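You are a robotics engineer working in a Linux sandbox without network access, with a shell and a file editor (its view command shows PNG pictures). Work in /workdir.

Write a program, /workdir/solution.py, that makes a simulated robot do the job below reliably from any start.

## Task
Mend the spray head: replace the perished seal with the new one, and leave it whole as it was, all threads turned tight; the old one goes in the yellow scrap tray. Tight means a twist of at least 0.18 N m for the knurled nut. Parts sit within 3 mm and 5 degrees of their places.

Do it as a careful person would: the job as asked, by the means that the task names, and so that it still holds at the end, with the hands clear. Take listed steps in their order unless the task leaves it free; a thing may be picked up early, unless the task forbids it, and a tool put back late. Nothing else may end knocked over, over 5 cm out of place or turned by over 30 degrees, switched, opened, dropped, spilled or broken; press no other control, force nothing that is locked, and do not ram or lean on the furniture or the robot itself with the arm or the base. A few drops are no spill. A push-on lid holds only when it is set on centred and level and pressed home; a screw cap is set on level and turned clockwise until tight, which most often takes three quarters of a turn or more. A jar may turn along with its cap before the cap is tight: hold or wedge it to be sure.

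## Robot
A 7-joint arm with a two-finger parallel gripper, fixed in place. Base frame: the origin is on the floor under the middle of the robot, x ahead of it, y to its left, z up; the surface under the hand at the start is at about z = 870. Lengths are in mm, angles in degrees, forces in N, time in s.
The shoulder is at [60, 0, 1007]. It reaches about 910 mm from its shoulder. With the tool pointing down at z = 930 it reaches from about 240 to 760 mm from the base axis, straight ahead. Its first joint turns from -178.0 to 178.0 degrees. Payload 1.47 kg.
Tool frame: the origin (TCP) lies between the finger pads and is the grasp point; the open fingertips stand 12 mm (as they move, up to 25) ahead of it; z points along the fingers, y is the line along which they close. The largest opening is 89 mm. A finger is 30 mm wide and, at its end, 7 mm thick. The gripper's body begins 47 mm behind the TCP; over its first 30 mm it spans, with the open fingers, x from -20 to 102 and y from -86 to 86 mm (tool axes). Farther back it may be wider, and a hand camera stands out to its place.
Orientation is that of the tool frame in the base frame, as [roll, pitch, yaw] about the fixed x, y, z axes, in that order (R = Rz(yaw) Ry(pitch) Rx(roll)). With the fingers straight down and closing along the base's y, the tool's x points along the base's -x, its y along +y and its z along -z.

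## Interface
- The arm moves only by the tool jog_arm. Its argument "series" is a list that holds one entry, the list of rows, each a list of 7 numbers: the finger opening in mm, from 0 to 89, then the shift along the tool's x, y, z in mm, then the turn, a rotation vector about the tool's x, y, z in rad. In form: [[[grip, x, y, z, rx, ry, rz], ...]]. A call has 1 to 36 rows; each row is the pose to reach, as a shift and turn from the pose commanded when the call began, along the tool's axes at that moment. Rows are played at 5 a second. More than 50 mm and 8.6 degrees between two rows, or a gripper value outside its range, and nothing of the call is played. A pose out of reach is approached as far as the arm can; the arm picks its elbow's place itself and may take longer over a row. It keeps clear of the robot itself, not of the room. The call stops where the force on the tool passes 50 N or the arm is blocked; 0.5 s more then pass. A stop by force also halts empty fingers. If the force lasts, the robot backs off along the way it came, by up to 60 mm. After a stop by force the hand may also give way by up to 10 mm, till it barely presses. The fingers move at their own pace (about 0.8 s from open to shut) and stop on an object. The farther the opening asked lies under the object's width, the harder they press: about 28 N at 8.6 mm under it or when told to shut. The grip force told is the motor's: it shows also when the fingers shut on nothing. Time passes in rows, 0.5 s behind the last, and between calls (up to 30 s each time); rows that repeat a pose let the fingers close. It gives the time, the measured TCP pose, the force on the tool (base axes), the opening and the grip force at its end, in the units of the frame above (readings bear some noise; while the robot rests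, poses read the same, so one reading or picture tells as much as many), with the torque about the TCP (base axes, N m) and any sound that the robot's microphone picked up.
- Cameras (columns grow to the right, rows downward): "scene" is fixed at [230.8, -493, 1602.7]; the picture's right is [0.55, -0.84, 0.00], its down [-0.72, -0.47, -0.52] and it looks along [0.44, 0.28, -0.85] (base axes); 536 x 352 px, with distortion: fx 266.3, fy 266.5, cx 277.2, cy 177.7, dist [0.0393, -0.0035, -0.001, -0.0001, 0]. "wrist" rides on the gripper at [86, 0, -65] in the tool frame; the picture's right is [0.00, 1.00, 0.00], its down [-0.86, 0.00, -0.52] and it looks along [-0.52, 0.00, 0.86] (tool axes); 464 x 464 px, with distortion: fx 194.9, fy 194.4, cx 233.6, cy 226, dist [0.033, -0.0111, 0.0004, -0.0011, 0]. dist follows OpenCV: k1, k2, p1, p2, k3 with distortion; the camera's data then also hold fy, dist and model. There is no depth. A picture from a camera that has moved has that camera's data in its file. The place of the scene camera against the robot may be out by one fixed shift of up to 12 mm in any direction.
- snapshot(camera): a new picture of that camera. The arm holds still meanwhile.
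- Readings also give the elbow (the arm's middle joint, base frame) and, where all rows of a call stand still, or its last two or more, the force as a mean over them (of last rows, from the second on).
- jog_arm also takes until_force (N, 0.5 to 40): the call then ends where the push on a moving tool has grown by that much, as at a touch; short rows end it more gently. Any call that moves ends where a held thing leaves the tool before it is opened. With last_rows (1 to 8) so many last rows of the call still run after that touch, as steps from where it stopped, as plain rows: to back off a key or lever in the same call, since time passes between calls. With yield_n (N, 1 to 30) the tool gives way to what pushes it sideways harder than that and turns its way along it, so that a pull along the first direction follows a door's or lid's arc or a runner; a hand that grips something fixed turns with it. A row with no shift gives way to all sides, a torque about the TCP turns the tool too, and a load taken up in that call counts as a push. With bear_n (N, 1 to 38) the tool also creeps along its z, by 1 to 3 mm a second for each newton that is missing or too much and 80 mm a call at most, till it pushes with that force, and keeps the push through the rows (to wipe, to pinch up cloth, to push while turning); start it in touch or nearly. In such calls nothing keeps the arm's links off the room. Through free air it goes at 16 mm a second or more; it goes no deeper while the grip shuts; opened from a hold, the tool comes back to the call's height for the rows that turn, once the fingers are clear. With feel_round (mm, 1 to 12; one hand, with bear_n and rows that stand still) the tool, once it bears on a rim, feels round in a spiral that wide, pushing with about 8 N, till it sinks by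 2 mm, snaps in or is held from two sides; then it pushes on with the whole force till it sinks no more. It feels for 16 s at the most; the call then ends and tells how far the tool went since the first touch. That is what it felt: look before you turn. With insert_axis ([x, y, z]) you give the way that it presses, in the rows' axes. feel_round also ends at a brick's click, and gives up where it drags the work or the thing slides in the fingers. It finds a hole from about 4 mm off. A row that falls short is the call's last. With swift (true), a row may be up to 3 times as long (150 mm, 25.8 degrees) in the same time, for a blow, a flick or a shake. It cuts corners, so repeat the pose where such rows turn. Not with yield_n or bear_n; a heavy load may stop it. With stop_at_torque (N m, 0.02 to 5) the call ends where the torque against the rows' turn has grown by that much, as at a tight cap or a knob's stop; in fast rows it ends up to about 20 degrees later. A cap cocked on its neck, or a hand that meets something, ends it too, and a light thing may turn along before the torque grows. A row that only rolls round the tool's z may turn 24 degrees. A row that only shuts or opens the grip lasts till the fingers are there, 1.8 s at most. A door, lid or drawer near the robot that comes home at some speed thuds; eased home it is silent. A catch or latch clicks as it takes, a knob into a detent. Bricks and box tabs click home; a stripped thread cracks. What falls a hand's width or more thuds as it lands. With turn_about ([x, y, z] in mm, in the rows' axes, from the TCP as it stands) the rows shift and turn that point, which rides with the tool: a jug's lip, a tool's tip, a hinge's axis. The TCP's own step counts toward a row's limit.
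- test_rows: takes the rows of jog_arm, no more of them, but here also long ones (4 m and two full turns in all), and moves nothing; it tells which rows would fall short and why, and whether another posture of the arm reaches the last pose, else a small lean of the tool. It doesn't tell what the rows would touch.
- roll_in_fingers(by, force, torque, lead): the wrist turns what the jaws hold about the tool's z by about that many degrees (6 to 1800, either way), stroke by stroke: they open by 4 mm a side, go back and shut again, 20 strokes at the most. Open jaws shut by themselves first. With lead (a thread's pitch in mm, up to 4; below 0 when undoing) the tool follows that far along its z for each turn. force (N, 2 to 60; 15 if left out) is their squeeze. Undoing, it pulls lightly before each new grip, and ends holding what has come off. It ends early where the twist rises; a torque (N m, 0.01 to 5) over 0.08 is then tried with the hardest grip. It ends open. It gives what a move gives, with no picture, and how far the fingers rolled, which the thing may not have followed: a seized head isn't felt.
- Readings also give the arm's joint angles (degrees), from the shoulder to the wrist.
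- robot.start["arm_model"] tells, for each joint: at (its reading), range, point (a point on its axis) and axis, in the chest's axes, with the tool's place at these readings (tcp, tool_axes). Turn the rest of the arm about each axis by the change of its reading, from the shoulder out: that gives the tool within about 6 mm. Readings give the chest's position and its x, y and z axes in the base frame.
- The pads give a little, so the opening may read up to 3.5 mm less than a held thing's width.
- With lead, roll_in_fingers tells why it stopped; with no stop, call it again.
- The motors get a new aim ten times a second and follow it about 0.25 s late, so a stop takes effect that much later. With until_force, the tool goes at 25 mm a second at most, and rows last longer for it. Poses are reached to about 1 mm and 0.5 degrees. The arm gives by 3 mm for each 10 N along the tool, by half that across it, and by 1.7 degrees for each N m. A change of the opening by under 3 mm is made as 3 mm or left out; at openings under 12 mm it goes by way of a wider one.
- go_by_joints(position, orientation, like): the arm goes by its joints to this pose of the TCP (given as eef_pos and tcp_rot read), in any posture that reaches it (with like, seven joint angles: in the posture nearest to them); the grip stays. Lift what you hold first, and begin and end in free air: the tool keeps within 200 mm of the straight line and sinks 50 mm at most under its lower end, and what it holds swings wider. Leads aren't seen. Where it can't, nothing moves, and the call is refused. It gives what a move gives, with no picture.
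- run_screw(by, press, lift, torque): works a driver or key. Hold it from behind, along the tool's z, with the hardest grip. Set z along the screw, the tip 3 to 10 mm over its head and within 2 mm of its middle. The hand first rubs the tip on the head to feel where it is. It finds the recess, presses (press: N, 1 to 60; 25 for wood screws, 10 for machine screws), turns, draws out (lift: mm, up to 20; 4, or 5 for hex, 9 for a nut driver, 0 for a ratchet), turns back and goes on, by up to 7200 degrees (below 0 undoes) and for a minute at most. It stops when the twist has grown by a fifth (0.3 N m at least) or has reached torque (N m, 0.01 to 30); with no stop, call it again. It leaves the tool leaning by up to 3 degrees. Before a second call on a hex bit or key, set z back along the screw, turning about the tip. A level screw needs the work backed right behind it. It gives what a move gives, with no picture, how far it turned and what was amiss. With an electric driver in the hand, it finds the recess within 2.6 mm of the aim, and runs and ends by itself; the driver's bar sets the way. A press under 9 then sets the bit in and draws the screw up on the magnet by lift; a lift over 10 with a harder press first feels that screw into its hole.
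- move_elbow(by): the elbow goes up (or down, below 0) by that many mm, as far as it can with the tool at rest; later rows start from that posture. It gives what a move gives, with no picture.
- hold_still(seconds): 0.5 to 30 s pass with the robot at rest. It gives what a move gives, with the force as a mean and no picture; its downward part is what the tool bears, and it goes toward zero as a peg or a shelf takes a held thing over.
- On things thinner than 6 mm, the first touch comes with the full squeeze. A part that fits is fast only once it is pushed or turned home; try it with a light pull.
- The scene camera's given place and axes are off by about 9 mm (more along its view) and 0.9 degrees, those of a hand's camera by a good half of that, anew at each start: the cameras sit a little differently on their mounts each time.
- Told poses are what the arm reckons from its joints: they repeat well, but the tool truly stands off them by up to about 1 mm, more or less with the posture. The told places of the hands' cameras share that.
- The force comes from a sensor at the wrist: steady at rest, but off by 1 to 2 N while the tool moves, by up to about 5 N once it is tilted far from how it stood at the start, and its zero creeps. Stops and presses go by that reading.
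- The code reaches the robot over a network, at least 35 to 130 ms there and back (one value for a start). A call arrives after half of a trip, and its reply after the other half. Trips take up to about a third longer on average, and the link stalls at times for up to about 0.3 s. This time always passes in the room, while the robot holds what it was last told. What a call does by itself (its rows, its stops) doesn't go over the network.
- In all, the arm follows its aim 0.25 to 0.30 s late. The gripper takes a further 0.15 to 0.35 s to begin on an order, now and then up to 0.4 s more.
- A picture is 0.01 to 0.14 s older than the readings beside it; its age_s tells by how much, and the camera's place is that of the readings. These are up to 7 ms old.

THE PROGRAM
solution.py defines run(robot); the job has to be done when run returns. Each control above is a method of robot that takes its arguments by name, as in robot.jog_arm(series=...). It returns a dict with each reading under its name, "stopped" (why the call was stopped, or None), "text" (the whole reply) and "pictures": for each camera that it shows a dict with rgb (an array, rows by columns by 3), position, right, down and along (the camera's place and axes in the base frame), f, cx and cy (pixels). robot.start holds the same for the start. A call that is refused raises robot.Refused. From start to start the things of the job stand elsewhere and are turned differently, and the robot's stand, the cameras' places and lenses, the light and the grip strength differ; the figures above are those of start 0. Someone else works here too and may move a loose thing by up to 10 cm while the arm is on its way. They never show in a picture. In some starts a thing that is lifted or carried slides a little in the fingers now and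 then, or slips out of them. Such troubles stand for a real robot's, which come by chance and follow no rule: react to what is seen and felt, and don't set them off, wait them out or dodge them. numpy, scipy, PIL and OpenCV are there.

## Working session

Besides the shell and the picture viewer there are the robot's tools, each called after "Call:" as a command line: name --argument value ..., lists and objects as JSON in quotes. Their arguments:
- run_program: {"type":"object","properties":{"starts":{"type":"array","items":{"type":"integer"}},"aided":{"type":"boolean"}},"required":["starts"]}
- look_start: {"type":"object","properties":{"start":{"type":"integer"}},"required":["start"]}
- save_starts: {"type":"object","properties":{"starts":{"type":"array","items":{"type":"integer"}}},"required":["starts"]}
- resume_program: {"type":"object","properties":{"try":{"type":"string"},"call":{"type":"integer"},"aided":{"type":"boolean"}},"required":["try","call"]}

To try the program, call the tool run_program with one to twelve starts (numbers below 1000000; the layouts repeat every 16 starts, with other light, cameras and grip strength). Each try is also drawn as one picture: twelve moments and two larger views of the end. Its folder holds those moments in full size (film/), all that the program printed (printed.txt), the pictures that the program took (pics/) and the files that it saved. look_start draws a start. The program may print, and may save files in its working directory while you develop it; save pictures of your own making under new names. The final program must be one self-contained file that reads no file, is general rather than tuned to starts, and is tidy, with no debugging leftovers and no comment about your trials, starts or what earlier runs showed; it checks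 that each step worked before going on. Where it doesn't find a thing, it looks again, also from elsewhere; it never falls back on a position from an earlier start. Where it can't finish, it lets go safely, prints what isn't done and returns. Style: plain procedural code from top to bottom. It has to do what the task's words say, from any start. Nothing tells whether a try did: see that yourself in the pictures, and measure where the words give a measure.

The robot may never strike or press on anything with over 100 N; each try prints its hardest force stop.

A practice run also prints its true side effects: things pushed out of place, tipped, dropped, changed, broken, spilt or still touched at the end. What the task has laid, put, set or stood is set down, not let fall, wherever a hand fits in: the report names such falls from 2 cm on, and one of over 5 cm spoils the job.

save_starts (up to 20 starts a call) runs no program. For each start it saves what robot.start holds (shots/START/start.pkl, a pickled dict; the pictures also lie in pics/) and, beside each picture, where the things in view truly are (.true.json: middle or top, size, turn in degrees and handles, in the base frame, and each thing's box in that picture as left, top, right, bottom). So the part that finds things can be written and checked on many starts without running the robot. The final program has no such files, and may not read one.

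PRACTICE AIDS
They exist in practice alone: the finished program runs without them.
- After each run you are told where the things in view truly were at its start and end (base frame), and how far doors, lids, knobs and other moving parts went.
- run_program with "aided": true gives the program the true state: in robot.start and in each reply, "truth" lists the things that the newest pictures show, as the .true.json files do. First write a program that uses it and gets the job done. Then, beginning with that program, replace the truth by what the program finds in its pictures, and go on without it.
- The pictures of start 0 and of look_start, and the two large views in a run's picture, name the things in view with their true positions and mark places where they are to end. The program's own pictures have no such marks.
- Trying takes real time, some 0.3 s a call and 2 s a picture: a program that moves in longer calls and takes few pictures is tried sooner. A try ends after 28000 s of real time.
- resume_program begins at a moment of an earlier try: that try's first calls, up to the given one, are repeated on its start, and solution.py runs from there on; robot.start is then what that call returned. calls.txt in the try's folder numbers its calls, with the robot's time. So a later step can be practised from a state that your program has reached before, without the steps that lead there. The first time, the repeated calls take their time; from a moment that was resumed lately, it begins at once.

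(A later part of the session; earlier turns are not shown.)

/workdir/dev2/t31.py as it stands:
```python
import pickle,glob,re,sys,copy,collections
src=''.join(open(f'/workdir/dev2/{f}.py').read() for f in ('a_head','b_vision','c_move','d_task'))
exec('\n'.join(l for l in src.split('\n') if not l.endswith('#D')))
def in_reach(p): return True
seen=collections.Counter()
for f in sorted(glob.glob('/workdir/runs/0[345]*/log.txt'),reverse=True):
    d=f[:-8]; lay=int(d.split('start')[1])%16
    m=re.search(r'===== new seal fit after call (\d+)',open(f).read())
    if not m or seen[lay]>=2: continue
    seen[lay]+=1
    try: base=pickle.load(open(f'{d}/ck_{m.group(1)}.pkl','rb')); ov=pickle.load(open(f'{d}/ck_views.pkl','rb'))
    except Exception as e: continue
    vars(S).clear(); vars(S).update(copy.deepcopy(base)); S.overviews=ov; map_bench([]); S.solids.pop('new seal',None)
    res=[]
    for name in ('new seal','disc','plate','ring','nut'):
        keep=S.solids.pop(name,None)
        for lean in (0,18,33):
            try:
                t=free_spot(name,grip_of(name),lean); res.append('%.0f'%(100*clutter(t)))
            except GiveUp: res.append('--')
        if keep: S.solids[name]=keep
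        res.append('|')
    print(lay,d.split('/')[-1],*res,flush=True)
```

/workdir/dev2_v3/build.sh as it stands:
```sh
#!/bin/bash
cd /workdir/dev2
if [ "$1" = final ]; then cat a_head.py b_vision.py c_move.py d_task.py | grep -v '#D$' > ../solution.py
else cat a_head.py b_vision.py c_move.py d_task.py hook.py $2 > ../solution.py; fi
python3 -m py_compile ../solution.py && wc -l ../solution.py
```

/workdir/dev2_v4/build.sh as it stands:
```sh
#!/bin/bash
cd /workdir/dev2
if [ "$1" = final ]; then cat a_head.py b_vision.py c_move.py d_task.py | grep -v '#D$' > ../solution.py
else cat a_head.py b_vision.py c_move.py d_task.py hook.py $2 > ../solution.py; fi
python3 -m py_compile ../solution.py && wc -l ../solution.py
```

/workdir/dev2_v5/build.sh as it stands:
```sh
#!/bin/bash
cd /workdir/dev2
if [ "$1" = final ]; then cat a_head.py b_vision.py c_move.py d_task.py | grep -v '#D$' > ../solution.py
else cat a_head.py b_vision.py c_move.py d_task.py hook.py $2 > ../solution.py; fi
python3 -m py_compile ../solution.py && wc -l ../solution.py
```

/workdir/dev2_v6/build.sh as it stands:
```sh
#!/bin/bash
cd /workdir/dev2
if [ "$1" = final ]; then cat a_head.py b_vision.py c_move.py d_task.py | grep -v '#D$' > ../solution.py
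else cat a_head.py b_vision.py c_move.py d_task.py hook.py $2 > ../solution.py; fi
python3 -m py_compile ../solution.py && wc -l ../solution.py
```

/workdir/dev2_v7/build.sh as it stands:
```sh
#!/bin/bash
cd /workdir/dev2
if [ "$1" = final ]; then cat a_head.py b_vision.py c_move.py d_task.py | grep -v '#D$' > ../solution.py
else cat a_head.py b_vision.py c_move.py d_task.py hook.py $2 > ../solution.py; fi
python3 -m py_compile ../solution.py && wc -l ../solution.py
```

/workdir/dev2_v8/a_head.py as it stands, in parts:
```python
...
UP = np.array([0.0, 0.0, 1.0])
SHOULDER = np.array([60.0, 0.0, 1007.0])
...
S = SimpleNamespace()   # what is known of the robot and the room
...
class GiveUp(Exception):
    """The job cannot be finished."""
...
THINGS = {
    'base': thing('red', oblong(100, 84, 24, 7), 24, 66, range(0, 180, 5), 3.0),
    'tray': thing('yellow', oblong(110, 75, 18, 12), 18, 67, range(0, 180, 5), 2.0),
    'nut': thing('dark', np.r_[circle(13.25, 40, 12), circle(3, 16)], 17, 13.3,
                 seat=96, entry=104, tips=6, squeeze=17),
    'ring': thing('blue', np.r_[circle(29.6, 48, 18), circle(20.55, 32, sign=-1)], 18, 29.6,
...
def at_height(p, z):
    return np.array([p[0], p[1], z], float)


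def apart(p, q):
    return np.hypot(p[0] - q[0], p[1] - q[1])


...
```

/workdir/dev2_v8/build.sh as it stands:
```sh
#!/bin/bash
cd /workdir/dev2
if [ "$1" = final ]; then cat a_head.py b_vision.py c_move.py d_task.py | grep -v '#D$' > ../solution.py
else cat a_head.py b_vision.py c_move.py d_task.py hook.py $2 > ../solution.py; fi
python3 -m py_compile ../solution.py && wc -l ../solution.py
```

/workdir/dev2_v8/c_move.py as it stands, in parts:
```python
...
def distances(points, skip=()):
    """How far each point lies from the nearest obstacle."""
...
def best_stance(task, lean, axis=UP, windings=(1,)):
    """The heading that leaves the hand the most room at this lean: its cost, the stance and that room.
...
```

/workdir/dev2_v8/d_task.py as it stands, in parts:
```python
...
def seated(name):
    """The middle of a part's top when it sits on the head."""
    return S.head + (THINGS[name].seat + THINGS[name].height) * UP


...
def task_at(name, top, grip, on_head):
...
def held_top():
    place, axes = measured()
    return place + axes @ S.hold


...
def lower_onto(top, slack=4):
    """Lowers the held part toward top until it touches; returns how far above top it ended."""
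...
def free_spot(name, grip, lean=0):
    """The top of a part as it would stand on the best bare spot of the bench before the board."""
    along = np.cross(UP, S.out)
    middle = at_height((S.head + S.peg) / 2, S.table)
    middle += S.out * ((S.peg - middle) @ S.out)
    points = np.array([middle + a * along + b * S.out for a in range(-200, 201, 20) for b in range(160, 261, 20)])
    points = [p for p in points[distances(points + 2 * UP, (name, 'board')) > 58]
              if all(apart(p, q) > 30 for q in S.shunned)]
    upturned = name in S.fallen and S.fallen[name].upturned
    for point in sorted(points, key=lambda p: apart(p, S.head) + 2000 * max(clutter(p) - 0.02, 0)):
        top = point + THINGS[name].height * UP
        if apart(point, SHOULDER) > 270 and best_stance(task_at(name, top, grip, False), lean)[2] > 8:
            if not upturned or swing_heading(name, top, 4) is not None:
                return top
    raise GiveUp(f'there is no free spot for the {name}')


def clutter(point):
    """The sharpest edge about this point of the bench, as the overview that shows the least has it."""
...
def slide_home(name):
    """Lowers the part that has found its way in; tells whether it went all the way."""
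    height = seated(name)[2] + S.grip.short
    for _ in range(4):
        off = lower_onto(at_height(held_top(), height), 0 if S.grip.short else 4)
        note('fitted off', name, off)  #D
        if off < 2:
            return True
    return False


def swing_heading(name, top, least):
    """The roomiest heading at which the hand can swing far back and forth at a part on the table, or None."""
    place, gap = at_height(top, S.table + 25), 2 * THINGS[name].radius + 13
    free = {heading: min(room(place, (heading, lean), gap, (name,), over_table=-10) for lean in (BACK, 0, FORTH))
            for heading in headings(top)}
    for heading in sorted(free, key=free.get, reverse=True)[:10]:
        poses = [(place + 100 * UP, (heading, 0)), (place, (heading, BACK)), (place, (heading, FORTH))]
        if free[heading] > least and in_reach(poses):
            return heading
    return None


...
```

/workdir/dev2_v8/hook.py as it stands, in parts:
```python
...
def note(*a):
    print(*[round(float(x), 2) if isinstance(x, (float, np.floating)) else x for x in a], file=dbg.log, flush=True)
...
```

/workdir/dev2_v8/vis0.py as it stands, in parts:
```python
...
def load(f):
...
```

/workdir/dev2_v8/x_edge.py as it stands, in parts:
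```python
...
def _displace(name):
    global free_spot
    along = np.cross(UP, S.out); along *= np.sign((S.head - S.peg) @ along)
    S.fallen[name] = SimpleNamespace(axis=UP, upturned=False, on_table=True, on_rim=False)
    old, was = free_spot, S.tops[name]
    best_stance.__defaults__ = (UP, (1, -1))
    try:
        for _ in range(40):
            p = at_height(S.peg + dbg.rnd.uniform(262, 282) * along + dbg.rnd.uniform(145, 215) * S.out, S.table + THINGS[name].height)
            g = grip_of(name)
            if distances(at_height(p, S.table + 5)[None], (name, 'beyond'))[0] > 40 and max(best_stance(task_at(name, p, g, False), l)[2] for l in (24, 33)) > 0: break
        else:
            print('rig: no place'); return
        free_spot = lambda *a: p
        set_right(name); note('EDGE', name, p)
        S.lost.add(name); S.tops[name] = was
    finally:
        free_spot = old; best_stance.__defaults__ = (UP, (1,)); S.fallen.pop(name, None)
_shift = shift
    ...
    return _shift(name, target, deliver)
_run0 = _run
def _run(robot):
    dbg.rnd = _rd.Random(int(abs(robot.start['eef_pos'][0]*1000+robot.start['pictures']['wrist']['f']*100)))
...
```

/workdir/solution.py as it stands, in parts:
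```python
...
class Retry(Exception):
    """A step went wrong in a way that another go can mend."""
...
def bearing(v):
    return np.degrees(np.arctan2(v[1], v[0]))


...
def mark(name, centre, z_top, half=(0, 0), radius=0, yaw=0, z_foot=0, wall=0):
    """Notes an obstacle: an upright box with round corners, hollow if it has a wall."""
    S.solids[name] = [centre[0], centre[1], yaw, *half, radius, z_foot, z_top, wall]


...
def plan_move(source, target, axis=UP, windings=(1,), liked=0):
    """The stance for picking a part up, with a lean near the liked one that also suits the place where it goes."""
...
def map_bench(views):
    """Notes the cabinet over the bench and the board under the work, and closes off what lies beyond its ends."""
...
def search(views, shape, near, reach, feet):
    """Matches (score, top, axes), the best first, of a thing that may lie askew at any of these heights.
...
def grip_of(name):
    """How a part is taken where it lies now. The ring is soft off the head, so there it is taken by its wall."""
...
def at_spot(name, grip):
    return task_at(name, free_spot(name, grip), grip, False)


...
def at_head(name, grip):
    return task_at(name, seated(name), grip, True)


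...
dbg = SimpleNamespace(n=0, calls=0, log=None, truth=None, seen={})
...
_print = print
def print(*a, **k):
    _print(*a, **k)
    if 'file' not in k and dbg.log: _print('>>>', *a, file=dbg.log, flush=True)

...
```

```bash
cd /workdir/dev2; cat ed.py; python3 - <<'EOF'
exec(open('ed.py').read())
s=open('d_task.py').read()
old=s[s.index("    points = [p for p in points[distances(points + 2 * UP, (name, 'board')) > 58]"):s.index("    raise GiveUp(f'there is no free spot for the {name}')")]
new='''    spots = sorted((apart(p, S.head) + 2000 * max(clutter(p) - 0.02, 0) + (free < 58) * (480 - 4 * free), tuple(p))
                   for p, free in zip(points, distances(points + 2 * UP, (name, 'board')))
                   if free > THINGS[name].radius + 20 and apart(p, SHOULDER) > 270
                   and all(apart(p, q) > 30 for q in S.shunned))
    upturned = name in S.fallen and S.fallen[name].upturned
    for least, (_, point) in product((8, -4), spots):
        top = point + THINGS[name].height * UP
        if best_stance(task_at(name, top, grip, False), lean)[2] > least:
            if not upturned or swing_heading(name, top, 4) is not None:
                return top
'''
s=s.replace(old,new)
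old=s[s.index('    """Lowers the part that has found its way in; tells'):s.index("def swing_heading")]
new='''    """Lowers the part that has found its way in; tells whether it is far enough on to settle by its weight."""
    height = seated(name)[2] + S.grip.short
    for _ in range(4):
        off = lower_onto(at_height(held_top(), height), 0 if S.grip.short else 4)
        note('fitted off', name, off)  #D
        if off < 2:
            break
    return off < 4


'''
s=s.replace(old,new)
open('d_task.py','w').write(s)
EOF
sed -i "s/res.append('%.0f'%(100\*clutter(t)))/res.append('%.0f\/%.0f\/%.0f'%(100*clutter(t),distances(at_height(t,S.table+2)[None],(name,'board'))[0],best_stance(task_at(name,t,grip_of(name),False),lean)[2]))/; s/(0,18,33)/(0,27,33)/; s/seen\[lay\]>=2/seen[lay]>=1/" t31.py; time python3 t31.py
```

```text
def sub(s,old,new,n=1):
    assert s.count(old)>=1,old
    return s.replace(old,new) if n==0 else s.replace(old,new,n)
def between(s,a,b,new):
    i=s.index(a); j=s.index(b,i); return s[:i]+new+s[j:]
0 050_start224 2/60/27 2/60/13 2/60/1 | 1/67/35 1/67/13 1/67/1 | 1/67/26 1/67/16 1/67/5 | 2/67/24 2/67/19 2/67/6 | 2/60/32 2/60/18 2/60/6 |
9 050_start217 5/64/36 5/64/13 5/64/1 | 2/73/20 2/73/13 2/73/1 | 3/60/25 3/60/16 3/60/5 | 1/67/26 1/67/19 1/67/6 | 2/59/27 2/59/18 2/59/6 |
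7 050_start215 2/60/20 2/60/13 2/60/1 | 1/71/35 1/71/13 1/71/1 | 1/59/12 1/59/11 1/64/5 | 2/60/24 2/60/19 2/60/6 | 2/60/25 2/60/18 2/60/6 |
4 050_start212 2/65/35 2/65/13 2/65/1 | 1/70/33 1/70/13 1/70/1 | 1/60/16 1/68/12 1/68/5 | 1/66/23 1/66/19 1/66/6 | 2/65/38 2/65/18 2/65/6 |
11 049_start219 5/68/36 5/68/13 5/68/1 | 1/70/33 1/70/13 1/70/1 | 2/65/12 2/65/16 2/65/5 | 1/66/22 1/66/19 1/66/6 | 1/61/31 1/61/18 1/61/6 |
10 048_start982410 1/51/28 1/51/13 1/51/1 | 1/58/20 1/58/13 1/58/1 | 2/62/23 2/62/16 2/62/5 | 2/67/23 2/67/19 2/67/6 | 1/60/28 1/60/18 1/60/6 |
14 046_start222 5/64/17 5/64/13 5/64/1 | 3/61/34 3/61/13 3/61/1 | 5/64/16 5/64/16 5/64/5 | 1/68/26 1/68/19 1/68/6 | 4/65/23 4/65/16 4/65/6 |
12 046_start220 5/68/34 5/68/13 5/68/1 | 1/71/19 1/71/13 1/71/1 | 1/65/24 1/65/16 1/65/5 | 1/68/26 1/68/19 1/68/6 | 1/59/27 1/59/18 1/59/6 |
5 046_start213 1/51/30 1/51/13 1/51/1 | 1/58/20 1/58/13 1/58/1 | 1/67/26 1/67/16 1/67/5 | 1/66/22 1/66/19 1/66/6 | 1/62/30 1/62/18 1/62/6 |
3 046_start211 2/65/34 2/65/13 2/65/1 | 1/70/33 1/70/13 1/70/1 | 1/60/14 1/60/14 1/66/-3 | 1/66/22 1/66/19 1/66/6 | 1/60/28 1/60/18 1/60/6 |
2 046_start210 1/63/36 1/63/13 1/63/1 | 2/68/17 2/68/13 2/68/1 | 1/68/27 1/68/16 1/68/5 | 1/66/24 1/66/19 1/66/6 | 1/61/29 1/61/18 1/61/6 |
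1 046_start209 5/66/34 5/66/13 5/66/1 | 1/70/24 1/70/13 1/70/1 | 1/66/26 1/66/16 1/66/5 | 1/67/25 1/67/19 1/67/6 | 1/61/29 1/61/18 1/61/6 |
6 043_start2038 1/64/29 1/64/13 1/64/1 | 1/64/26 1/64/13 1/64/1 | 1/66/25 1/66/16 1/66/5 | 1/67/29 1/67/19 1/67/6 | 1/59/27 1/59/18 1/59/6 |
15 043_start2031 5/67/36 5/67/13 5/67/1 | 1/71/23 1/71/13 1/71/1 | 1/67/26 1/67/16 1/67/5 | 1/67/24 1/67/19 1/67/6 | 1/60/28 1/60/18 1/60/6 |
13 036_start413 1/59/31 1/59/13 1/59/1 | 2/75/28 2/75/13 2/75/1 | 1/65/24 1/65/16 1/65/5 | 1/68/16 1/68/17 1/68/6 | 1/59/27 1/59/18 1/59/6 |
8 032_start104 5/60/25 5/60/13 5/60/1 | 1/60/31 1/60/13 1/60/1 | 5/60/19 5/60/16 5/60/5 | 3/66/24 3/66/19 3/66/6 | 5/60/28 5/60/18 5/60/6 |
real	0m47.268s
user	0m47.323s
sys	0m0.100s
```

```bash
cd /workdir/dev2; sed -i 's/product((8, -4), spots)/product((8, 0), spots)/' d_task.py; python3 - <<'EOF'
s=open('x_edge.py').read()
s=s.replace("    global free_spot\n","    global free_spot, room\n    true_room = room\n")
s=s.replace("        free_spot = lambda *a: p\n","        free_spot = lambda *a: p\n        room = lambda *a, **k: true_room(*a, **{**k, 'load': False})\n")
s=s.replace("        free_spot = old;","        free_spot = old; room = true_room;")
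s=s.replace("_run0 = _run\n","""_fit = fit
def fit():
    if S.held == 'new seal' and not dbg.failed:
        dbg.failed = True
        raise Retry('rig: new seal refused once')
    _fit()
dbg.failed = False
_run0 = _run
""")
open('x_edge.py','w').write(s)
EOF
./build.sh dev x_edge.py
```

```text
1668 ../solution.py
```

Call:
run_program --starts '[212,217,224]' --aided true

```text
start 212: the program ran to its end; ended at 581 s after 334 calls; force stops 0; side effects: none; picture: runs/051_start212/film.png
truly, at the start (base frame, mm): spray head middle [644.0, -148.0, 926.0], turned -121.0 degrees; new seal middle [567.0, -267.0, 891.0], turned -135.0 degrees; spray plate middle [644.0, -148.0, 950.0], turned -121.0 degrees; guard ring middle [644.0, -148.0, 955.0], turned -121.0 degrees; knurled nut middle [644.0, -148.0, 968.0], turned -121.0 degrees; yellow scrap tray top [488.0, -297.0, 882.0], turned -135.0 degrees; repair board middle [605.0, -180.0, 882.0], turned -135.0 degrees; scrap tray middle [488.0, -297.0, 887.0], turned -135.0 degrees; steel parts dish middle [318.0, -318.0, 891.0], turned -135.0 degrees
truly, at the end (base frame, mm): spray head middle [644.0, -150.0, 926.0], turned -122.0 degrees; spray plate middle [644.0, -149.0, 950.0], turned -131.0 degrees; guard ring middle [643.0, -149.0, 955.0], turned -131.0 degrees; knurled nut middle [644.0, -150.0, 968.0], turned -69.0 degrees; perished seal middle [486.0, -299.0, 886.0], turned 171.0 degrees; yellow scrap tray top [488.0, -298.0, 882.0], turned -135.0 degrees; repair board middle [605.0, -181.0, 882.0], turned -135.0 degrees; scrap tray middle [488.0, -298.0, 887.0], turned -135.0 degrees; laundry plug fuse drawer middle [820.0, -269.0, 1030.0], slid to -0.0 (shut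 0.0, open 135.0); urn lid knob drawer middle [820.0, -269.0, 1115.0], slid to 0.0 (shut 0.0, open 135.0); laundry control knob drawer middle [693.0, -396.0, 1030.0], slid to 0.0 (shut 0.0, open 135.0); peeler control knob drawer middle [820.0, -269.0, 1200.0], slid to 0.0 (shut 0.0, open 135.0); urn control knob drawer middle [693.0, -396.0, 1115.0], slid to -0.0 (shut 0.0, open 135.0); peeler hose tail drawer middle [693.0, -396.0, 1200.0], slid to 0.0 (shut 0.0, open 135.0); laundry sealing ring drawer middle [948.0, -141.0, 1030.0], slid to 0.0 (shut 0.0, open 135.0); steel parts dish middle [318.0, -318.0, 891.0], turned -135.0 degrees
truly, parts that move: peeler table foot drawer slides from 0 (shut) to 135 (open) mm: 0 at the start, 0 to 0 on the way, 0 at the end; urn plug fuse drawer slides from 0 (shut) to 135 (open) mm: 0 at the start, 0 to 0 on the way, 0 at the end; peeler hose tail drawer slides from 0 (shut) to 135 (open) mm: 0 at the start, 0 to 0 on the way, 0 at the end; urn control knob drawer slides from 0 (shut) to 135 (open) mm: -0 at the start, -0 to -0 on the way, -0 at the end; laundry plug fuse drawer slides from 0 (shut) to 135 (open) mm: -0 at the start, -0 to -0 on the way, -0 at the end; urn lid knob drawer slides from 0 (shut) to 135 (open) mm: 0 at the start, 0 to 0 on the way, 0 at the end; laundry control knob drawer slides from 0 (shut) to 135 (open) mm: 0 at the start, 0 to 0 on the way, 0 at the end; peeler control knob drawer slides from 0 (shut) to 135 (open) mm: 0 at the start, 0 to 0 on the way, 0 at the end
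['ring', 'plate']
rig: new seal refused once; trying again
rig: the way is blocked
rig: the way is blocked
The spray head is mended.
t 580.7 real 1497 cpu 18

start 217: the program ran to its end; ended at 615 s after 349 calls; force stops 0; side effects: none; picture: runs/051_start217/film.png
truly, at the start (base frame, mm): spray head middle [617.0, -90.0, 926.0], turned -131.0 degrees; new seal middle [567.0, -197.0, 891.0], turned -135.0 degrees; spray plate middle [617.0, -90.0, 950.0], turned -131.0 degrees; guard ring middle [617.0, -90.0, 955.0], turned -131.0 degrees; knurled nut middle [617.0, -90.0, 968.0], turned -131.0 degrees; yellow scrap tray top [496.0, -154.0, 882.0], turned 148.0 degrees; steel parts dish middle [318.0, -247.0, 891.0], turned -135.0 degrees; peeler table foot drawer middle [566.0, -453.0, 1200.0], slid to 0.0 (shut 0.0, open 135.0); urn plug fuse drawer middle [566.0, -453.0, 1115.0], slid to 0.0 (shut 0.0, open 135.0); sink table foot drawer middle [566.0, -453.0, 1285.0], slid to 0.0 (shut 0.0, open 135.0); peeler tap washer drawer middle [438.0, -580.0, 1200.0], slid to 0.0 (shut 0.0, open 135.0); urn tap aerator drawer middle [438.0, -580.0, 1115.0], slid to 0.0 (shut 0.0, open 135.0); laundry table foot drawer middle [566.0, -453.0, 1030.0], slid to 0.0 (shut 0.0, open 135.0); scrap tray middle [496.0, -154.0, 887.0], turned 148.0 degrees; sink control knob drawer middle [438.0, -580.0, 1285.0], slid to -0.0 (shut 0.0, open 135.0); lamp starter middle [425.0, -580.0, 1028.0], turned 100.0 degrees
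truly, at the end (base frame, mm): spray head middle [615.0, -88.0, 926.0], turned -132.0 degrees; spray plate middle [616.0, -89.0, 950.0], turned -137.0 degrees; guard ring middle [616.0, -89.0, 955.0], turned -141.0 degrees; knurled nut middle [615.0, -88.0, 968.0], turned -86.0 degrees; perished seal middle [497.0, -154.0, 886.0], turned -129.0 degrees; yellow scrap tray top [496.0, -153.0, 882.0], turned 148.0 degrees; repair board middle [604.0, -109.0, 882.0], turned -135.0 degrees; scrap tray middle [496.0, -153.0, 887.0], turned 148.0 degrees; laundry plug fuse drawer middle [820.0, -198.0, 1030.0], slid to -0.0 (shut 0.0, open 135.0); urn lid knob drawer middle [820.0, -198.0, 1115.0], slid to 0.0 (shut 0.0, open 135.0); laundry control knob drawer middle [693.0, -325.0, 1030.0], slid to 0.0 (shut 0.0, open 135.0); urn control knob drawer middle [693.0, -325.0, 1115.0], slid to -0.0 (shut 0.0, open 135.0); peeler control knob drawer middle [820.0, -198.0, 1200.0], slid to 0.0 (shut 0.0, open 135.0); steel parts dish middle [318.0, -247.0, 891.0], turned -135.0 degrees; peeler hose tail drawer middle [693.0, -325.0, 1200.0], slid to 0.0 (shut 0.0, open 135.0); sink sealing ring drawer middle [820.0, -198.0, 1285.0], slid to -0.0 (shut 0.0, open 135.0)
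truly, parts that move: peeler table foot drawer slides from 0 (shut) to 135 (open) mm: 0 at the start, 0 to 0 on the way, 0 at the end; urn plug fuse drawer slides from 0 (shut) to 135 (open) mm: 0 at the start, 0 to 0 on the way, 0 at the end; sink table foot drawer slides from 0 (shut) to 135 (open) mm: 0 at the start, 0 to 0 on the way, 0 at the end; peeler tap washer drawer slides from 0 (shut) to 135 (open) mm: 0 at the start, 0 to 0 on the way, 0 at the end; urn tap aerator drawer slides from 0 (shut) to 135 (open) mm: 0 at the start, 0 to 0 on the way, 0 at the end; laundry table foot drawer slides from 0 (shut) to 135 (open) mm: 0 at the start, 0 to 0 on the way, 0 at the end; sink control knob drawer slides from 0 (shut) to 135 (open) mm: -0 at the start, -0 to -0 on the way, -0 at the end; peeler hose tail drawer slides from 0 (shut) to 135 (open) mm: 0 at the start, 0 to 0 on the way, 0 at the end
['ring', 'nut']
rig: new seal refused once; trying again
the plate is not seen where it was; trying again
rig: the way is blocked
rig: the way is blocked
The spray head is mended.
t 614.7 real 1600 cpu 33

start 224: the program ran to its end; ended at 1233 s after 610 calls; force stops 0; side effects: none; picture: runs/051_start224/film.png
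truly, at the start (base frame, mm): spray head middle [678.0, -150.0, 926.0], turned -137.0 degrees; new seal middle [610.0, -247.0, 891.0], turned -137.0 degrees; spray plate middle [678.0, -150.0, 950.0], turned -137.0 degrees; guard ring middle [678.0, -150.0, 955.0], turned -137.0 degrees; knurled nut middle [678.0, -150.0, 968.0], turned -137.0 degrees; yellow scrap tray top [528.0, -180.0, 882.0], turned 89.0 degrees; peeler hose tail drawer middle [693.0, -325.0, 1200.0], slid to 0.0 (shut 0.0, open 135.0); urn control knob drawer middle [693.0, -325.0, 1115.0], slid to -0.0 (shut 0.0, open 135.0); scrap tray middle [528.0, -180.0, 887.0], turned 89.0 degrees; sink hose tail drawer middle [693.0, -325.0, 1285.0], slid to 0.0 (shut 0.0, open 135.0); peeler table foot drawer middle [566.0, -453.0, 1200.0], slid to 0.0 (shut 0.0, open 135.0); urn plug fuse drawer middle [566.0, -453.0, 1115.0], slid to 0.0 (shut 0.0, open 135.0); laundry control knob drawer middle [693.0, -325.0, 1030.0], slid to 0.0 (shut 0.0, open 135.0); table foot middle [588.0, -418.0, 1029.0], turned 114.0 degrees; sink table foot drawer middle [566.0, -453.0, 1285.0], slid to 0.0 (shut 0.0, open 135.0); steel parts dish middle [318.0, -247.0, 891.0], turned -135.0 degrees
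truly, at the end (base frame, mm): spray head middle [678.0, -150.0, 926.0], turned -138.0 degrees; spray plate middle [679.0, -150.0, 950.0], turned -144.0 degrees; guard ring middle [678.0, -150.0, 955.0], turned -148.0 degrees; knurled nut middle [678.0, -150.0, 968.0], turned -146.0 degrees; perished seal middle [529.0, -182.0, 886.0], turned -177.0 degrees; yellow scrap tray top [529.0, -179.0, 882.0], turned 89.0 degrees; repair board middle [651.0, -161.0, 882.0], turned -137.0 degrees; scrap tray middle [529.0, -179.0, 887.0], turned 89.0 degrees; laundry plug fuse drawer middle [820.0, -198.0, 1030.0], slid to -0.0 (shut 0.0, open 135.0); urn lid knob drawer middle [820.0, -198.0, 1115.0], slid to 0.0 (shut 0.0, open 135.0); laundry control knob drawer middle [693.0, -325.0, 1030.0], slid to 0.0 (shut 0.0, open 135.0); urn control knob drawer middle [693.0, -325.0, 1115.0], slid to -0.0 (shut 0.0, open 135.0); peeler control knob drawer middle [820.0, -198.0, 1200.0], slid to 0.0 (shut 0.0, open 135.0); peeler hose tail drawer middle [693.0, -325.0, 1200.0], slid to 0.0 (shut 0.0, open 135.0); sink sealing ring drawer middle [820.0, -198.0, 1285.0], slid to -0.0 (shut 0.0, open 135.0); laundry sealing ring drawer middle [948.0, -71.0, 1030.0], slid to 0.0 (shut 0.0, open 135.0)
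truly, parts that move: peeler hose tail drawer slides from 0 (shut) to 135 (open) mm: 0 at the start, 0 to 0 on the way, 0 at the end; urn control knob drawer slides from 0 (shut) to 135 (open) mm: -0 at the start, -0 to -0 on the way, -0 at the end; sink hose tail drawer slides from 0 (shut) to 135 (open) mm: 0 at the start, 0 to 0 on the way, 0 at the end; peeler table foot drawer slides from 0 (shut) to 135 (open) mm: 0 at the start, 0 to 0 on the way, 0 at the end; urn plug fuse drawer slides from 0 (shut) to 135 (open) mm: 0 at the start, 0 to 0 on the way, 0 at the end; laundry control knob drawer slides from 0 (shut) to 135 (open) mm: 0 at the start, 0 to 0 on the way, 0 at the end; sink table foot drawer slides from 0 (shut) to 135 (open) mm: 0 at the start, 0 to 0 on the way, 0 at the end; laundry table foot drawer slides from 0 (shut) to 135 (open) mm: 0 at the start, 0 to 0 on the way, 0 at the end
['ring', 'nut']
rig: new seal refused once; trying again
the new seal was not caught; trying again
rig: the way is blocked
rig: the way is blocked
The spray head is mended.
t 1232.7 real 3562 cpu 33
```

```bash
cd /workdir; cp final_v2.py solution.py; cd runs; for s in 212 217 224; do echo == $s; awk '/===== rig ring/,/===== ring fit/' 051_start$s/log.txt | cut -c1-170; done; awk '/===== new seal fit/,/===== disc fit/' 051_start224/log.txt | cut -c1-190
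```

```text
== 212
===== rig ring after call 215
stance [494.0, 18.0] room 6.47
travel 2 needed 9.3 has 19.77
  #216 368.2 3 g72  [578.8, -126.4, 1010.5] e [-0.4 -0.2 -0.9] [-0.5 -0.3  0.1] F [0.6, 0.1, -0.7] T -0.03 g 71.5 0.1 J [-17, 3, 6, 109, -8, 57, -143]  
  #217 369.7 4 g72  [484.5, -92.4, 932.5] e [-0.   0.  -0.2] [-0.2  0.1 -0. ] F [0.5, 0.0, -0.7] T -0.04 g 71.5 0.1 J [-16, -13, 7, 142, -15, 38, -132]  
  #218 371.9 8 g72 u4 [484.3, -93.0, 900.9] e [-0.2 -0.6  0.2] [-0.2  0.1  0.1] F [0.5, 0.2, -0.9] T -0.04 g 71.5 0.0 J [-17, -10, 7, 144, -18, 32, -129]  
  #219 373.3 1 g44  [484.3, -93.0, 901.5] e [-0.2 -0.4  0.7] [-0.1  0.1  0. ] F [-0.1, -0.1, 1.4] T -0.04 g 45.2 3.5 J [-17, -10, 7, 144, -18, 32, -129]  
  #220 375.5 8 g44 u5 [484.2, -92.6, 932.1] e [-0.2  0.1 -0.6] [-0.3  0.1  0.1] F [0.6, 0.1, -1.1] T -0.05 g 44.8 2.8 J [-16, -13, 7, 142, -15, 38, -132]  
travel 1 needed -9.66 has -8.96
>>> rig: the way is blocked
===== ring fit after call 220
== 217
===== rig ring after call 216
stance [494.0, 12.0] room 9.5
travel 2 needed 9.3 has 16.81
  #217 376.7 3 g72  [596.9, -20.6, 1007.9] e [-0.4 -0.2 -0.6] [0.2 0.  0. ] F [0.1, -0.1, 0.1] T 0.0 g 72.5 0.0 J [2, 12, -4, 95, 1, 73, -136]  
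  #218 378.4 4 g72  [573.5, 69.6, 932.0] e [0.2 0.9 0.2] [-0.   0.1 -0.3] F [-0.1, -0.5, 0.3] T 0.01 g 72.5 0.0 J [11, 7, 0, 117, -13, 50, -115]  
  #219 380.8 9 g72 u4 [573.5, 68.4, 899.5] e [ 0.2 -0.3 -0.3] [-0.1  0.1 -0.3] F [-0.1, -0.3, 0.1] T 0.01 g 72.5 0.1 J [11, 9, 0, 119, -14, 46, -114]  
  #220 382.2 1 g44  [573.7, 68.4, 901.6] e [ 0.4 -0.2  1.9] [0.  0.1 0.2] F [-0.8, -0.4, 3.3] T -0.01 g 45.1 3.8 J [11, 9, 0, 119, -14, 46, -114]  
  #221 384.4 8 g44 u5 [573.3, 69.1, 932.2] e [-0.   0.5  0.3] [0.  0.1 0. ] F [-0.1, -0.4, -0.3] T 0.0 g 44.9 3.3 J [10, 7, 1, 117, -13, 51, -115]  
travel 5 needed -6.47 has -5.77
>>> rig: the way is blocked
===== ring fit after call 221
== 224
===== rig ring after call 353
stance [496.0, 18.0] room 8.61
travel 2 needed 9.3 has 13.3
  #354 700.3 3 g72  [657.7, -83.0, 1010.3] e [ 0.1 -0.3 -0.4] [ 0.1 -0.  -0.1] F [0.3, 0.5, -0.4] T -0.02 g 72.4 0.0 J [-18, 18, 15, 90, -14, 64, -135]  
  #355 702.5 4 g72  [624.3, 20.7, 932.7] e [ 0.6 -0.8 -0. ] [ 0.  -0.1  0.2] F [0.0, 0.8, -0.3] T -0.01 g 72.4 0.1 J [-9, 13, 17, 111, -24, 47, -114]  
  #356 704.7 8 g72 u4 [624.9, 21.8, 900.6] e [ 1.2  0.3 -0.1] [ 0.1 -0.1  0.1] F [0.3, 0.8, -0.2] T -0.02 g 72.4 0.0 J [-9, 15, 16, 113, -27, 43, -112]  
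  #357 706.5 1 g44  [624.6, 21.8, 902.1] e [0.5 0.2 1.4] [-0.  -0.2  0. ] F [-0.3, 0.9, 2.4] T -0.03 g 44.5 4.0 J [-9, 15, 16, 113, -27, 43, -112]  
  #358 708.7 8 g44 u5 [624.8, 21.3, 933.0] e [ 0.7 -0.3  0.3] [ 0.  -0.2  0.1] F [0.3, 0.9, -0.9] T -0.04 g 44.5 3.3 J [-9, 13, 17, 111, -24, 47, -114]  
travel 5 needed -7.77 has -7.07
>>> rig: the way is blocked
===== ring fit after call 358
===== new seal fit after call 264
stance [490.0, 33.0] room 6.84
travel 1 needed 6.14 has 6.84
  #265 570.7 6 g45  [605.4, -240.3, 936.2] e [-0.   0.1 -0.1] [-0.2  0.1 -0.2] F [0.1, 1.1, -0.9] T -0.06 g 45.2 0.0 J [-24, 11, 2, 120, -38, 25, -120]  
#266 pic 22
part new seal 0.81 0.83 [-0.58 -0.34  0.  ]
  #267 572.6 5 g45 u4 [605.0, -240.6, 915.9] e [ 0.2  0.1 -0.4] [-0.1  0.  -0. ] F [0.2, 1.1, -1.2] T -0.06 g 45.2 0.0 J [-23, 13, 1, 120, -42, 22, -117]  
  #268 574.9 1 g31  [605.0, -240.5, 915.9] e [ 0.2  0.2 -0.4] [-0.2  0.  -0.1] F [0.3, 1.1, -1.3] T -0.06 g 34.0 7.9 J [-23, 13, 1, 120, -42, 22, -117]  
  #269 576.5 5 g31 u5 [605.4, -240.0, 936.7] e [0.6 0.7 0.4] [-0.2  0.  -0. ] F [0.1, 1.0, -1.1] T -0.06 g 34.0 8.1 J [-24, 11, 2, 120, -38, 25, -120]  
>>> rig: new seal refused once; trying again
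travel 3 needed 6.35 has 7.05
  #270 578.4 3 g31  [583.7, -218.9, 1021.3] e [-0.3  0.2 -0.6] [-0.2  0.  -0.1] F [0.1, 1.2, -1.0] T -0.06 g 34.0 8.1 J [-23, -1, 4, 120, -29, 35, -129]  
  #271 581.0 10 g31  [589.5, 112.1, 1021.8] e [ 0.   0.5 -0.1] [0.3 0.1 0.1] F [0.2, 1.4, -0.8] T -0.08 g 34.0 7.5 J [-3, -1, 24, 117, -36, 50, -104]  
  #272 582.2 3 g31  [589.3, 112.1, 930.6] e [-0.2  0.5 -0.3] [0.2 0.1 0.1] F [0.5, 1.5, -0.6] T -0.09 g 34.0 8.3 J [-3, 6, 23, 123, -48, 40, -92]  
  #273 584.4 8 g31 u3 [589.5, 111.6, 901.3] e [ 0.  -0.  -0.6] [ 0.2  0.1 -0. ] F [0.2, 1.3, -1.1] T -0.06 g 34.0 7.7 J [-2, 9, 22, 124, -52, 38, -87]  
  #274 586.6 10 g31 u3 [589.5, 111.9, 899.0] e [0.  0.3 0. ] [0.2 0.1 0.1] F [0.0, 1.1, 0.0] T -0.07 g 34.0 8.1 J [-2, 10, 22, 124, -53, 38, -86] stopped in row 8: the force on the tool chan
  #275 587.8 1 g42  [589.4, 111.9, 899.0] e [-0.1  0.2  0. ] [0.2 0.1 0. ] F [0.2, 1.2, -0.6] T -0.07 g 42.5 0.0 J [-2, 10, 22, 124, -53, 38, -86]  
  #276 589.0 3 g42  [588.2, 111.5, 931.0] e [-1.3 -0.3  0. ] [ 0.2  0.2 -0. ] F [0.6, 1.5, -1.1] T -0.12 g 42.5 0.0 J [-3, 6, 23, 124, -47, 40, -92]  
#277 pic 23
      TRUE new seal (596.0, 107.0, 874.0, -122.0, 0)
part new seal 0.76 0.84 [-0.14 -0.46  0.  ]
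stance [529.0, 12.0] room 9.67
travel 1 needed 2.69 has 3.39
  #278 590.9 5 g45  [596.3, 107.0, 930.4] e [-0.6  0.5  0.8] [-0.4 -0.1  0. ] F [0.3, 1.0, -0.3] T -0.02 g 45.2 0.1 J [-12, 10, 26, 115, -13, 45, -148]  
#279 pic 24
part new seal 0.78 0.69 [-0.59  0.41  0.  ]
  #280 593.5 9 g45 u4 [596.0, 107.0, 896.7] e [-0.3  0.1 -0.9] [ 0.2 -0.  -0. ] F [0.2, 1.0, -0.6] T 0.0 g 45.2 0.0 J [-11, 13, 25, 117, -16, 41, -145]  
  #281 595.8 1 g31  [595.6, 106.5, 897.4] e [-0.6 -0.4  0. ] [ 0. -0. -0.] F [0.2, 0.7, -0.5] T 0.0 g 32.0 2.6 J [-11, 13, 25, 117, -16, 41, -146] stopped in row 1: the held thing left the t
  #282 597.0 1 g45  [595.6, 106.5, 897.4] e [-0.4 -0.3  0. ] [ 0. -0. -0.] F [0.3, 0.7, -0.6] T 0.0 g 45.2 0.1 J [-11, 13, 25, 117, -16, 41, -146]  
  #283 598.2 3 g45  [595.3, 106.6, 930.4] e [-0.6 -0.1  0.5] [ 0.1 -0.  -0. ] F [0.2, 0.9, -0.3] T 0.0 g 45.2 0.0 J [-12, 10, 26, 115, -13, 45, -148]  
>>> the new seal was not caught; trying again
travel 1 needed -0.56 has 0.14
  #284 599.6 4 g70  [567.0, 136.3, 1031.3] e [-0.5  0.6 -0.6] [ 0.1 -0.3  0.2] F [0.3, 0.4, -0.8] T 0.01 g 70.0 0.1 J [-12, 3, 28, 105, -4, 64, -163]  
#285 pic 25
      TRUE new seal (595.0, 106.0, 874.0, -120.0, 0)
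likely [(0.12, array([ 664., -131.,  948.])), (0.77, array([596., 107., 878.])), (0.23, array([581.,  36., 896.]))]
travel 1 needed 6.08 has 6.78
  #286 603.1 1 g70  [579.7, 118.0, 1031.7] e [ 0.8  0.5 -0.2] [-0.2  0.2 -0.1] F [0.3, 0.7, -0.6] T 0.01 g 70.0 0.1 J [-13, 5, 27, 103, -5, 65, -163]  
#287 pic 26
travel 1 needed 8.67 has 9.37
  #288 604.4 2 g70  [550.4, 89.7, 1031.6] e [ 0.1  0.2 -0.3] [-0.1  0.1  0.1] F [-0.1, 0.8, -0.3] T 0.02 g 70.0 0.0 J [-15, -2, 25, 111, -1, 64, -165]  
#289 pic 27
inspect new seal 0.1 [593.59 106.92 879.52] 14.37
stance [538.0, 0.0] room 9.12
  #290 607.4 1 g47  [550.0, 89.0, 1032.6] e [-0.3 -0.6  0.8] [-0.1  0.1  0. ] F [0.5, 0.7, -0.6] T 0.0 g 47.3 0.1 J [-15, -3, 25, 111, -1, 64, -165]  
travel 1 needed 8.42 has 9.12
  #291 608.8 4 g47  [595.4, 106.6, 929.2] e [ 0.8 -0.1  1.5] [ 0.2 -0.  -0.1] F [0.5, 0.4, 0.5] T 0.02 g 47.3 0.0 J [-11, 18, 25, 102, -9, 62, -160]  
  #292 611.0 8 g47 u4 [594.4, 106.5, 897.0] e [-0.2 -0.2 -0.5] [ 0.2 -0.  -0.1] F [0.1, 0.0, 0.0] T 0.03 g 47.3 0.0 J [-11, 20, 25, 105, -10, 57, -160]  
  #293 612.9 1 g26  [594.4, 106.5, 897.2] e [-0.1 -0.2 -0.2] [ 0.1 -0.  -0.1] F [0.2, 0.1, 0.0] T 0.02 g 28.9 9.7 J [-11, 20, 25, 105, -10, 57, -159]  
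  #294 614.9 7 g26 u5 [594.6, 106.0, 928.7] e [ 0.1 -0.6  0.5] [ 0.2 -0.  -0.1] F [0.3, 0.3, -0.7] T 0.02 g 28.9 9.6 J [-11, 18, 26, 103, -9, 62, -160]  
travel 1 needed 9.3 has 12.99
  #295 617.2 8 g26  [412.6, -106.0, 926.4] e [-0.5  0.3 -0.5] [-0.3 -0.1  0.1] F [0.1, -0.2, -0.3] T 0.01 g 28.9 10.3 J [-30, -7, 9, 130, 8, 70, -158]  
  #296 619.7 8 g26 u3 [412.8, -106.2, 899.2] e [-0.3  0.1 -0. ] [-0.3  0.1  0.1] F [0.2, -0.1, -0.5] T 0.02 g 28.9 9.5 J [-30, -5, 9, 132, 8, 65, -158] stopped in row 8: the force on the too
  #297 620.9 1 g45  [412.8, -106.2, 899.3] e [-0.2  0.1  0.1] [-0.2  0.   0. ] F [0.3, -0.2, -0.4] T 0.03 g 45.2 0.1 J [-30, -5, 9, 132, 8, 65, -158]  
  #298 622.1 3 g45  [412.6, -106.3, 931.3] e [-0.4 -0.1  0.1] [ 0.2 -0.1  0.2] F [0.2, 0.1, -0.6] T 0.03 g 45.2 0.1 J [-29, -7, 9, 129, 7, 71, -158]  
travel 1 needed 9.3 has 31.56
  #299 623.5 4 g70  [382.5, -74.7, 1031.6] e [ 0.5 -0.2 -0.3] [0.3 0.1 0. ] F [0.3, 0.8, -0.4] T -0.02 g 70.4 0.2 J [-22, -36, 9, 140, 4, 68, -169]  
#300 pic 28
      TRUE new seal (409.0, -102.0, 874.0, -163.0, 0)
likely [(0.2, array([ 659., -141.,  948.])), (0.77, array([ 410., -103.,  878.])), (0.23, array([421., -90., 886.]))]
travel 1 needed 9.3 has 115.67
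  #301 626.4 2 g70  [428.9, -56.3, 1032.3] e [0.4 1.  0.4] [ 0.1 -0.1 -0. ] F [0.3, 0.3, -0.5] T 0.02 g 70.4 0.2 J [-20, -27, 11, 134, 3, 65, -169]  
#302 pic 29
travel 1 needed 9.3 has 112.1
  #303 627.9 3 g70  [364.4, -120.0, 1032.1] e [0.2 0.3 0.2] [-0.2 -0.1 -0.1] F [0.4, 0.3, -0.7] T 0.01 g 70.4 0.1 J [-25, -37, 4, 141, 1, 68, -167]  
#304 pic 30
inspect new seal 0.27 [ 408.89 -101.53  878.33] 8.75
stance [494.0, 12.0] room 13.71
travel 1 needed 9.3 has 33.09
  #305 630.1 4 g45  [409.5, -102.3, 929.2] e [-0.3  0.3 -0.4] [-0.1  0.3 -0.3] F [0.2, 0.1, -0.8] T 0.01 g 45.2 0.1 J [-28, -26, 14, 151, 0, 44, -148]  
#306 pic 31
part new seal 0.83 0.78 [-0.15 -0.57  0.  ]
  #307 632.4 8 g45 u4 [409.6, -103.8, 897.1] e [-0.1 -0.6 -0.5] [-0.   0.2 -0.2] F [0.3, 1.0, -0.5] T -0.01 g 45.2 0.0 J [-28, -22, 14, 154, -1, 38, -147]  
  #308 633.6 1 g31  [409.9, -103.7, 898.0] e [ 0.3 -0.4  0.5] [-0.1  0.  -0.1] F [0.2, -0.1, 1.8] T 0.01 g 32.0 3.8 J [-28, -22, 14, 154, -1, 38, -147]  
  #309 635.8 8 g31 u5 [409.8, -103.4, 929.8] e [ 0.2 -0.1  0.3] [-0.1  0.1 -0.2] F [0.0, 0.2, -0.7] T 0.02 g 32.0 3.3 J [-29, -26, 15, 151, 1, 44, -149]  
travel 2 needed 5.3 has 6.0
  #310 637.9 7 g31  [609.6, -138.5, 1008.3] e [-0.1 -0.4  0.3] [-0.1 -0.1  0.1] F [0.3, 0.5, -0.9] T 0.0 g 32.0 3.4 J [-28, 10, 18, 101, -12, 60, -138]  
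  #311 639.1 3 g31  [678.8, -150.9, 1008.0] e [ 0.1 -0.8 -0. ] [-0.1 -0.2  0.1] F [0.3, 0.3, -0.2] T 0.01 g 32.0 3.0 J [-25, 25, 17, 81, -16, 66, -136]  
#312 pic 32
      TRUE new seal (678.0, -150.0, 984.0, -165.0, 0)
head 0.71 0.8 [-0.06 -0.14 32.  ] -0.05
held new seal 0.65 0.74 [ 0.02 -0.51 -0.01] free 0.74 [ 0.02 -0.51 -0.01] [-12.11   0.1 ]
  #313 641.5 8 g31 u4 [678.8, -150.5, 978.1] e [-0.2 -0.5 -0.4] [-0.2 -0.2  0.1] F [0.2, 0.6, -0.2] T 0.0 g 34.0 8.5 J [-25, 26, 17, 85, -17, 62, -135]  
  #314 642.4 1 g31 u4 [678.9, -149.7, 978.8] e [-0.1 -0.1  0.3] [ 0.2 -0.   0. ] F [0.3, 0.6, -0.7] T -0.02 g 34.0 7.9 J [-24, 26, 17, 84, -17, 62, -135]  
  #315 645.0 10 g31 u3 [679.2, -149.5, 972.3] e [0.1 0.2 0.3] [0.1 0.  0. ] F [0.4, 0.5, -0.1] T 0.01 g 34.0 8.3 J [-24, 26, 17, 85, -17, 61, -135]  
dab new seal [0. 0. 0.] [ 0.19  0.44 -3.7 ] [-0.15 -0.23  0.  ]
  #316 647.6 12 g31 u3 [679.0, -149.5, 968.2] e [-0.2  0.1 -0. ] [0.1 0.  0. ] F [0.3, 0.6, 0.2] T 0.0 g 34.0 7.8 J [-25, 26, 17, 86, -17, 61, -135] stopped in row 10: the force on the tool 
fitted off new seal 0.2
  #317 648.8 1 g42  [679.0, -149.4, 968.1] e [-0.1  0.2 -0.1] [0.1 0.  0. ] F [0.6, 0.7, -0.3] T -0.01 g 42.5 0.1 J [-25, 26, 17, 86, -17, 61, -135]  
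  #318 650.2 4 g42  [679.1, -149.6, 1008.3] e [ 0.  -0.1  0.3] [0.1 0.  0. ] F [0.4, 0.3, -0.5] T 0.0 g 42.5 0.0 J [-24, 26, 17, 80, -16, 67, -136]  
#319 pic 33
      TRUE new seal (678.0, -149.0, 944.0, -165.0, 0)
head 0.71 0.81 [ 0.22 -0.13 32.  ] -0.08
part new seal 0.77 0.88 [0.43 0.37 0.  ]
===== disc fit after call 319
```

```bash
cd /workdir/dev2; cat > x_wall.py <<'EOF'

# test rig: a make-believe wall beside a parked part, so near that its usual grip has no room
def _wall(name):
    along = np.cross(UP, S.out); top = S.tops[name]
    along *= np.sign((top - S.head) @ along)
    for d in range(80, 8, -3):
        c = top + (d + 200) * along
        c = c + S.out * (260 - (c - S.peg) @ S.out)
        mark('rig', c, S.table + 270, (200, 140), yaw=bearing(along))
        g = grip_of(name)
        try:
            plan_move(task_at(name, top, g, False), at_head(name, g))
        except GiveUp:
            S.fallen[name] = SimpleNamespace(axis=UP, upturned=False, on_table=True, on_rim=False)
            try:
                g = grip_of(name); plan_move(task_at(name, top, g, False), at_spot(name, g), UP, (1, -1))
                print('rig: wall', d, 'from', name); return
            except GiveUp:
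                break
            finally:
                S.fallen.pop(name)
    print('rig: no wall for', name); S.solids.pop('rig')
_park = park
def park():
    _park(); S.solids.pop('rig', None)
_shift = shift
def shift(name, target, deliver):
    if deliver is fit and name in ('disc', 'plate', 'ring', 'nut'):
        _wall(name)
    return _shift(name, target, deliver)
EOF
./build.sh dev x_wall.py; cp ../solution.py /tmp/rig.py; cat > t32.py <<'EOF'
import pickle,re,copy,glob
src=open('/tmp/rig.py').read(); exec(src)
dbg.log=open('/dev/null','w')
for d in ('051_start212','051_start217','050_start215','046_start213','046_start222','046_start210','036_start413'):
    d='/workdir/runs/'+d; t=open(d+'/log.txt').read(); _print(d)
    for name in ('disc','plate','ring','nut'):
        c=re.search(rf'===== {name} fit after call (\d+)',t)[1]
        vars(S).clear(); vars(S).update(pickle.load(open(f'{d}/ck_{c}.pkl','rb'))); S.overviews=pickle.load(open(d+'/ck_views.pkl','rb')); map_bench([])
        if name in S.lost or S.held: continue
        _wall(name)
EOF
time python3 t32.py
```

```text
1653 ../solution.py
/workdir/runs/051_start212
rig: no wall for disc
rig: wall 35 from nut
/workdir/runs/051_start217
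rig: no wall for disc
rig: wall 11 from plate
/workdir/runs/050_start215
rig: no wall for disc
rig: wall 50 from plate
/workdir/runs/046_start213
rig: wall 50 from disc
rig: wall 65 from plate
/workdir/runs/046_start222
rig: no wall for disc
rig: wall 26 from plate
/workdir/runs/046_start210
rig: wall 53 from disc
rig: wall 11 from nut
/workdir/runs/036_start413
rig: no wall for disc
rig: wall 11 from plate
rig: wall 53 from ring
rig: wall 11 from nut
real	1m30.785s
user	1m30.367s
sys	0m0.240s
```

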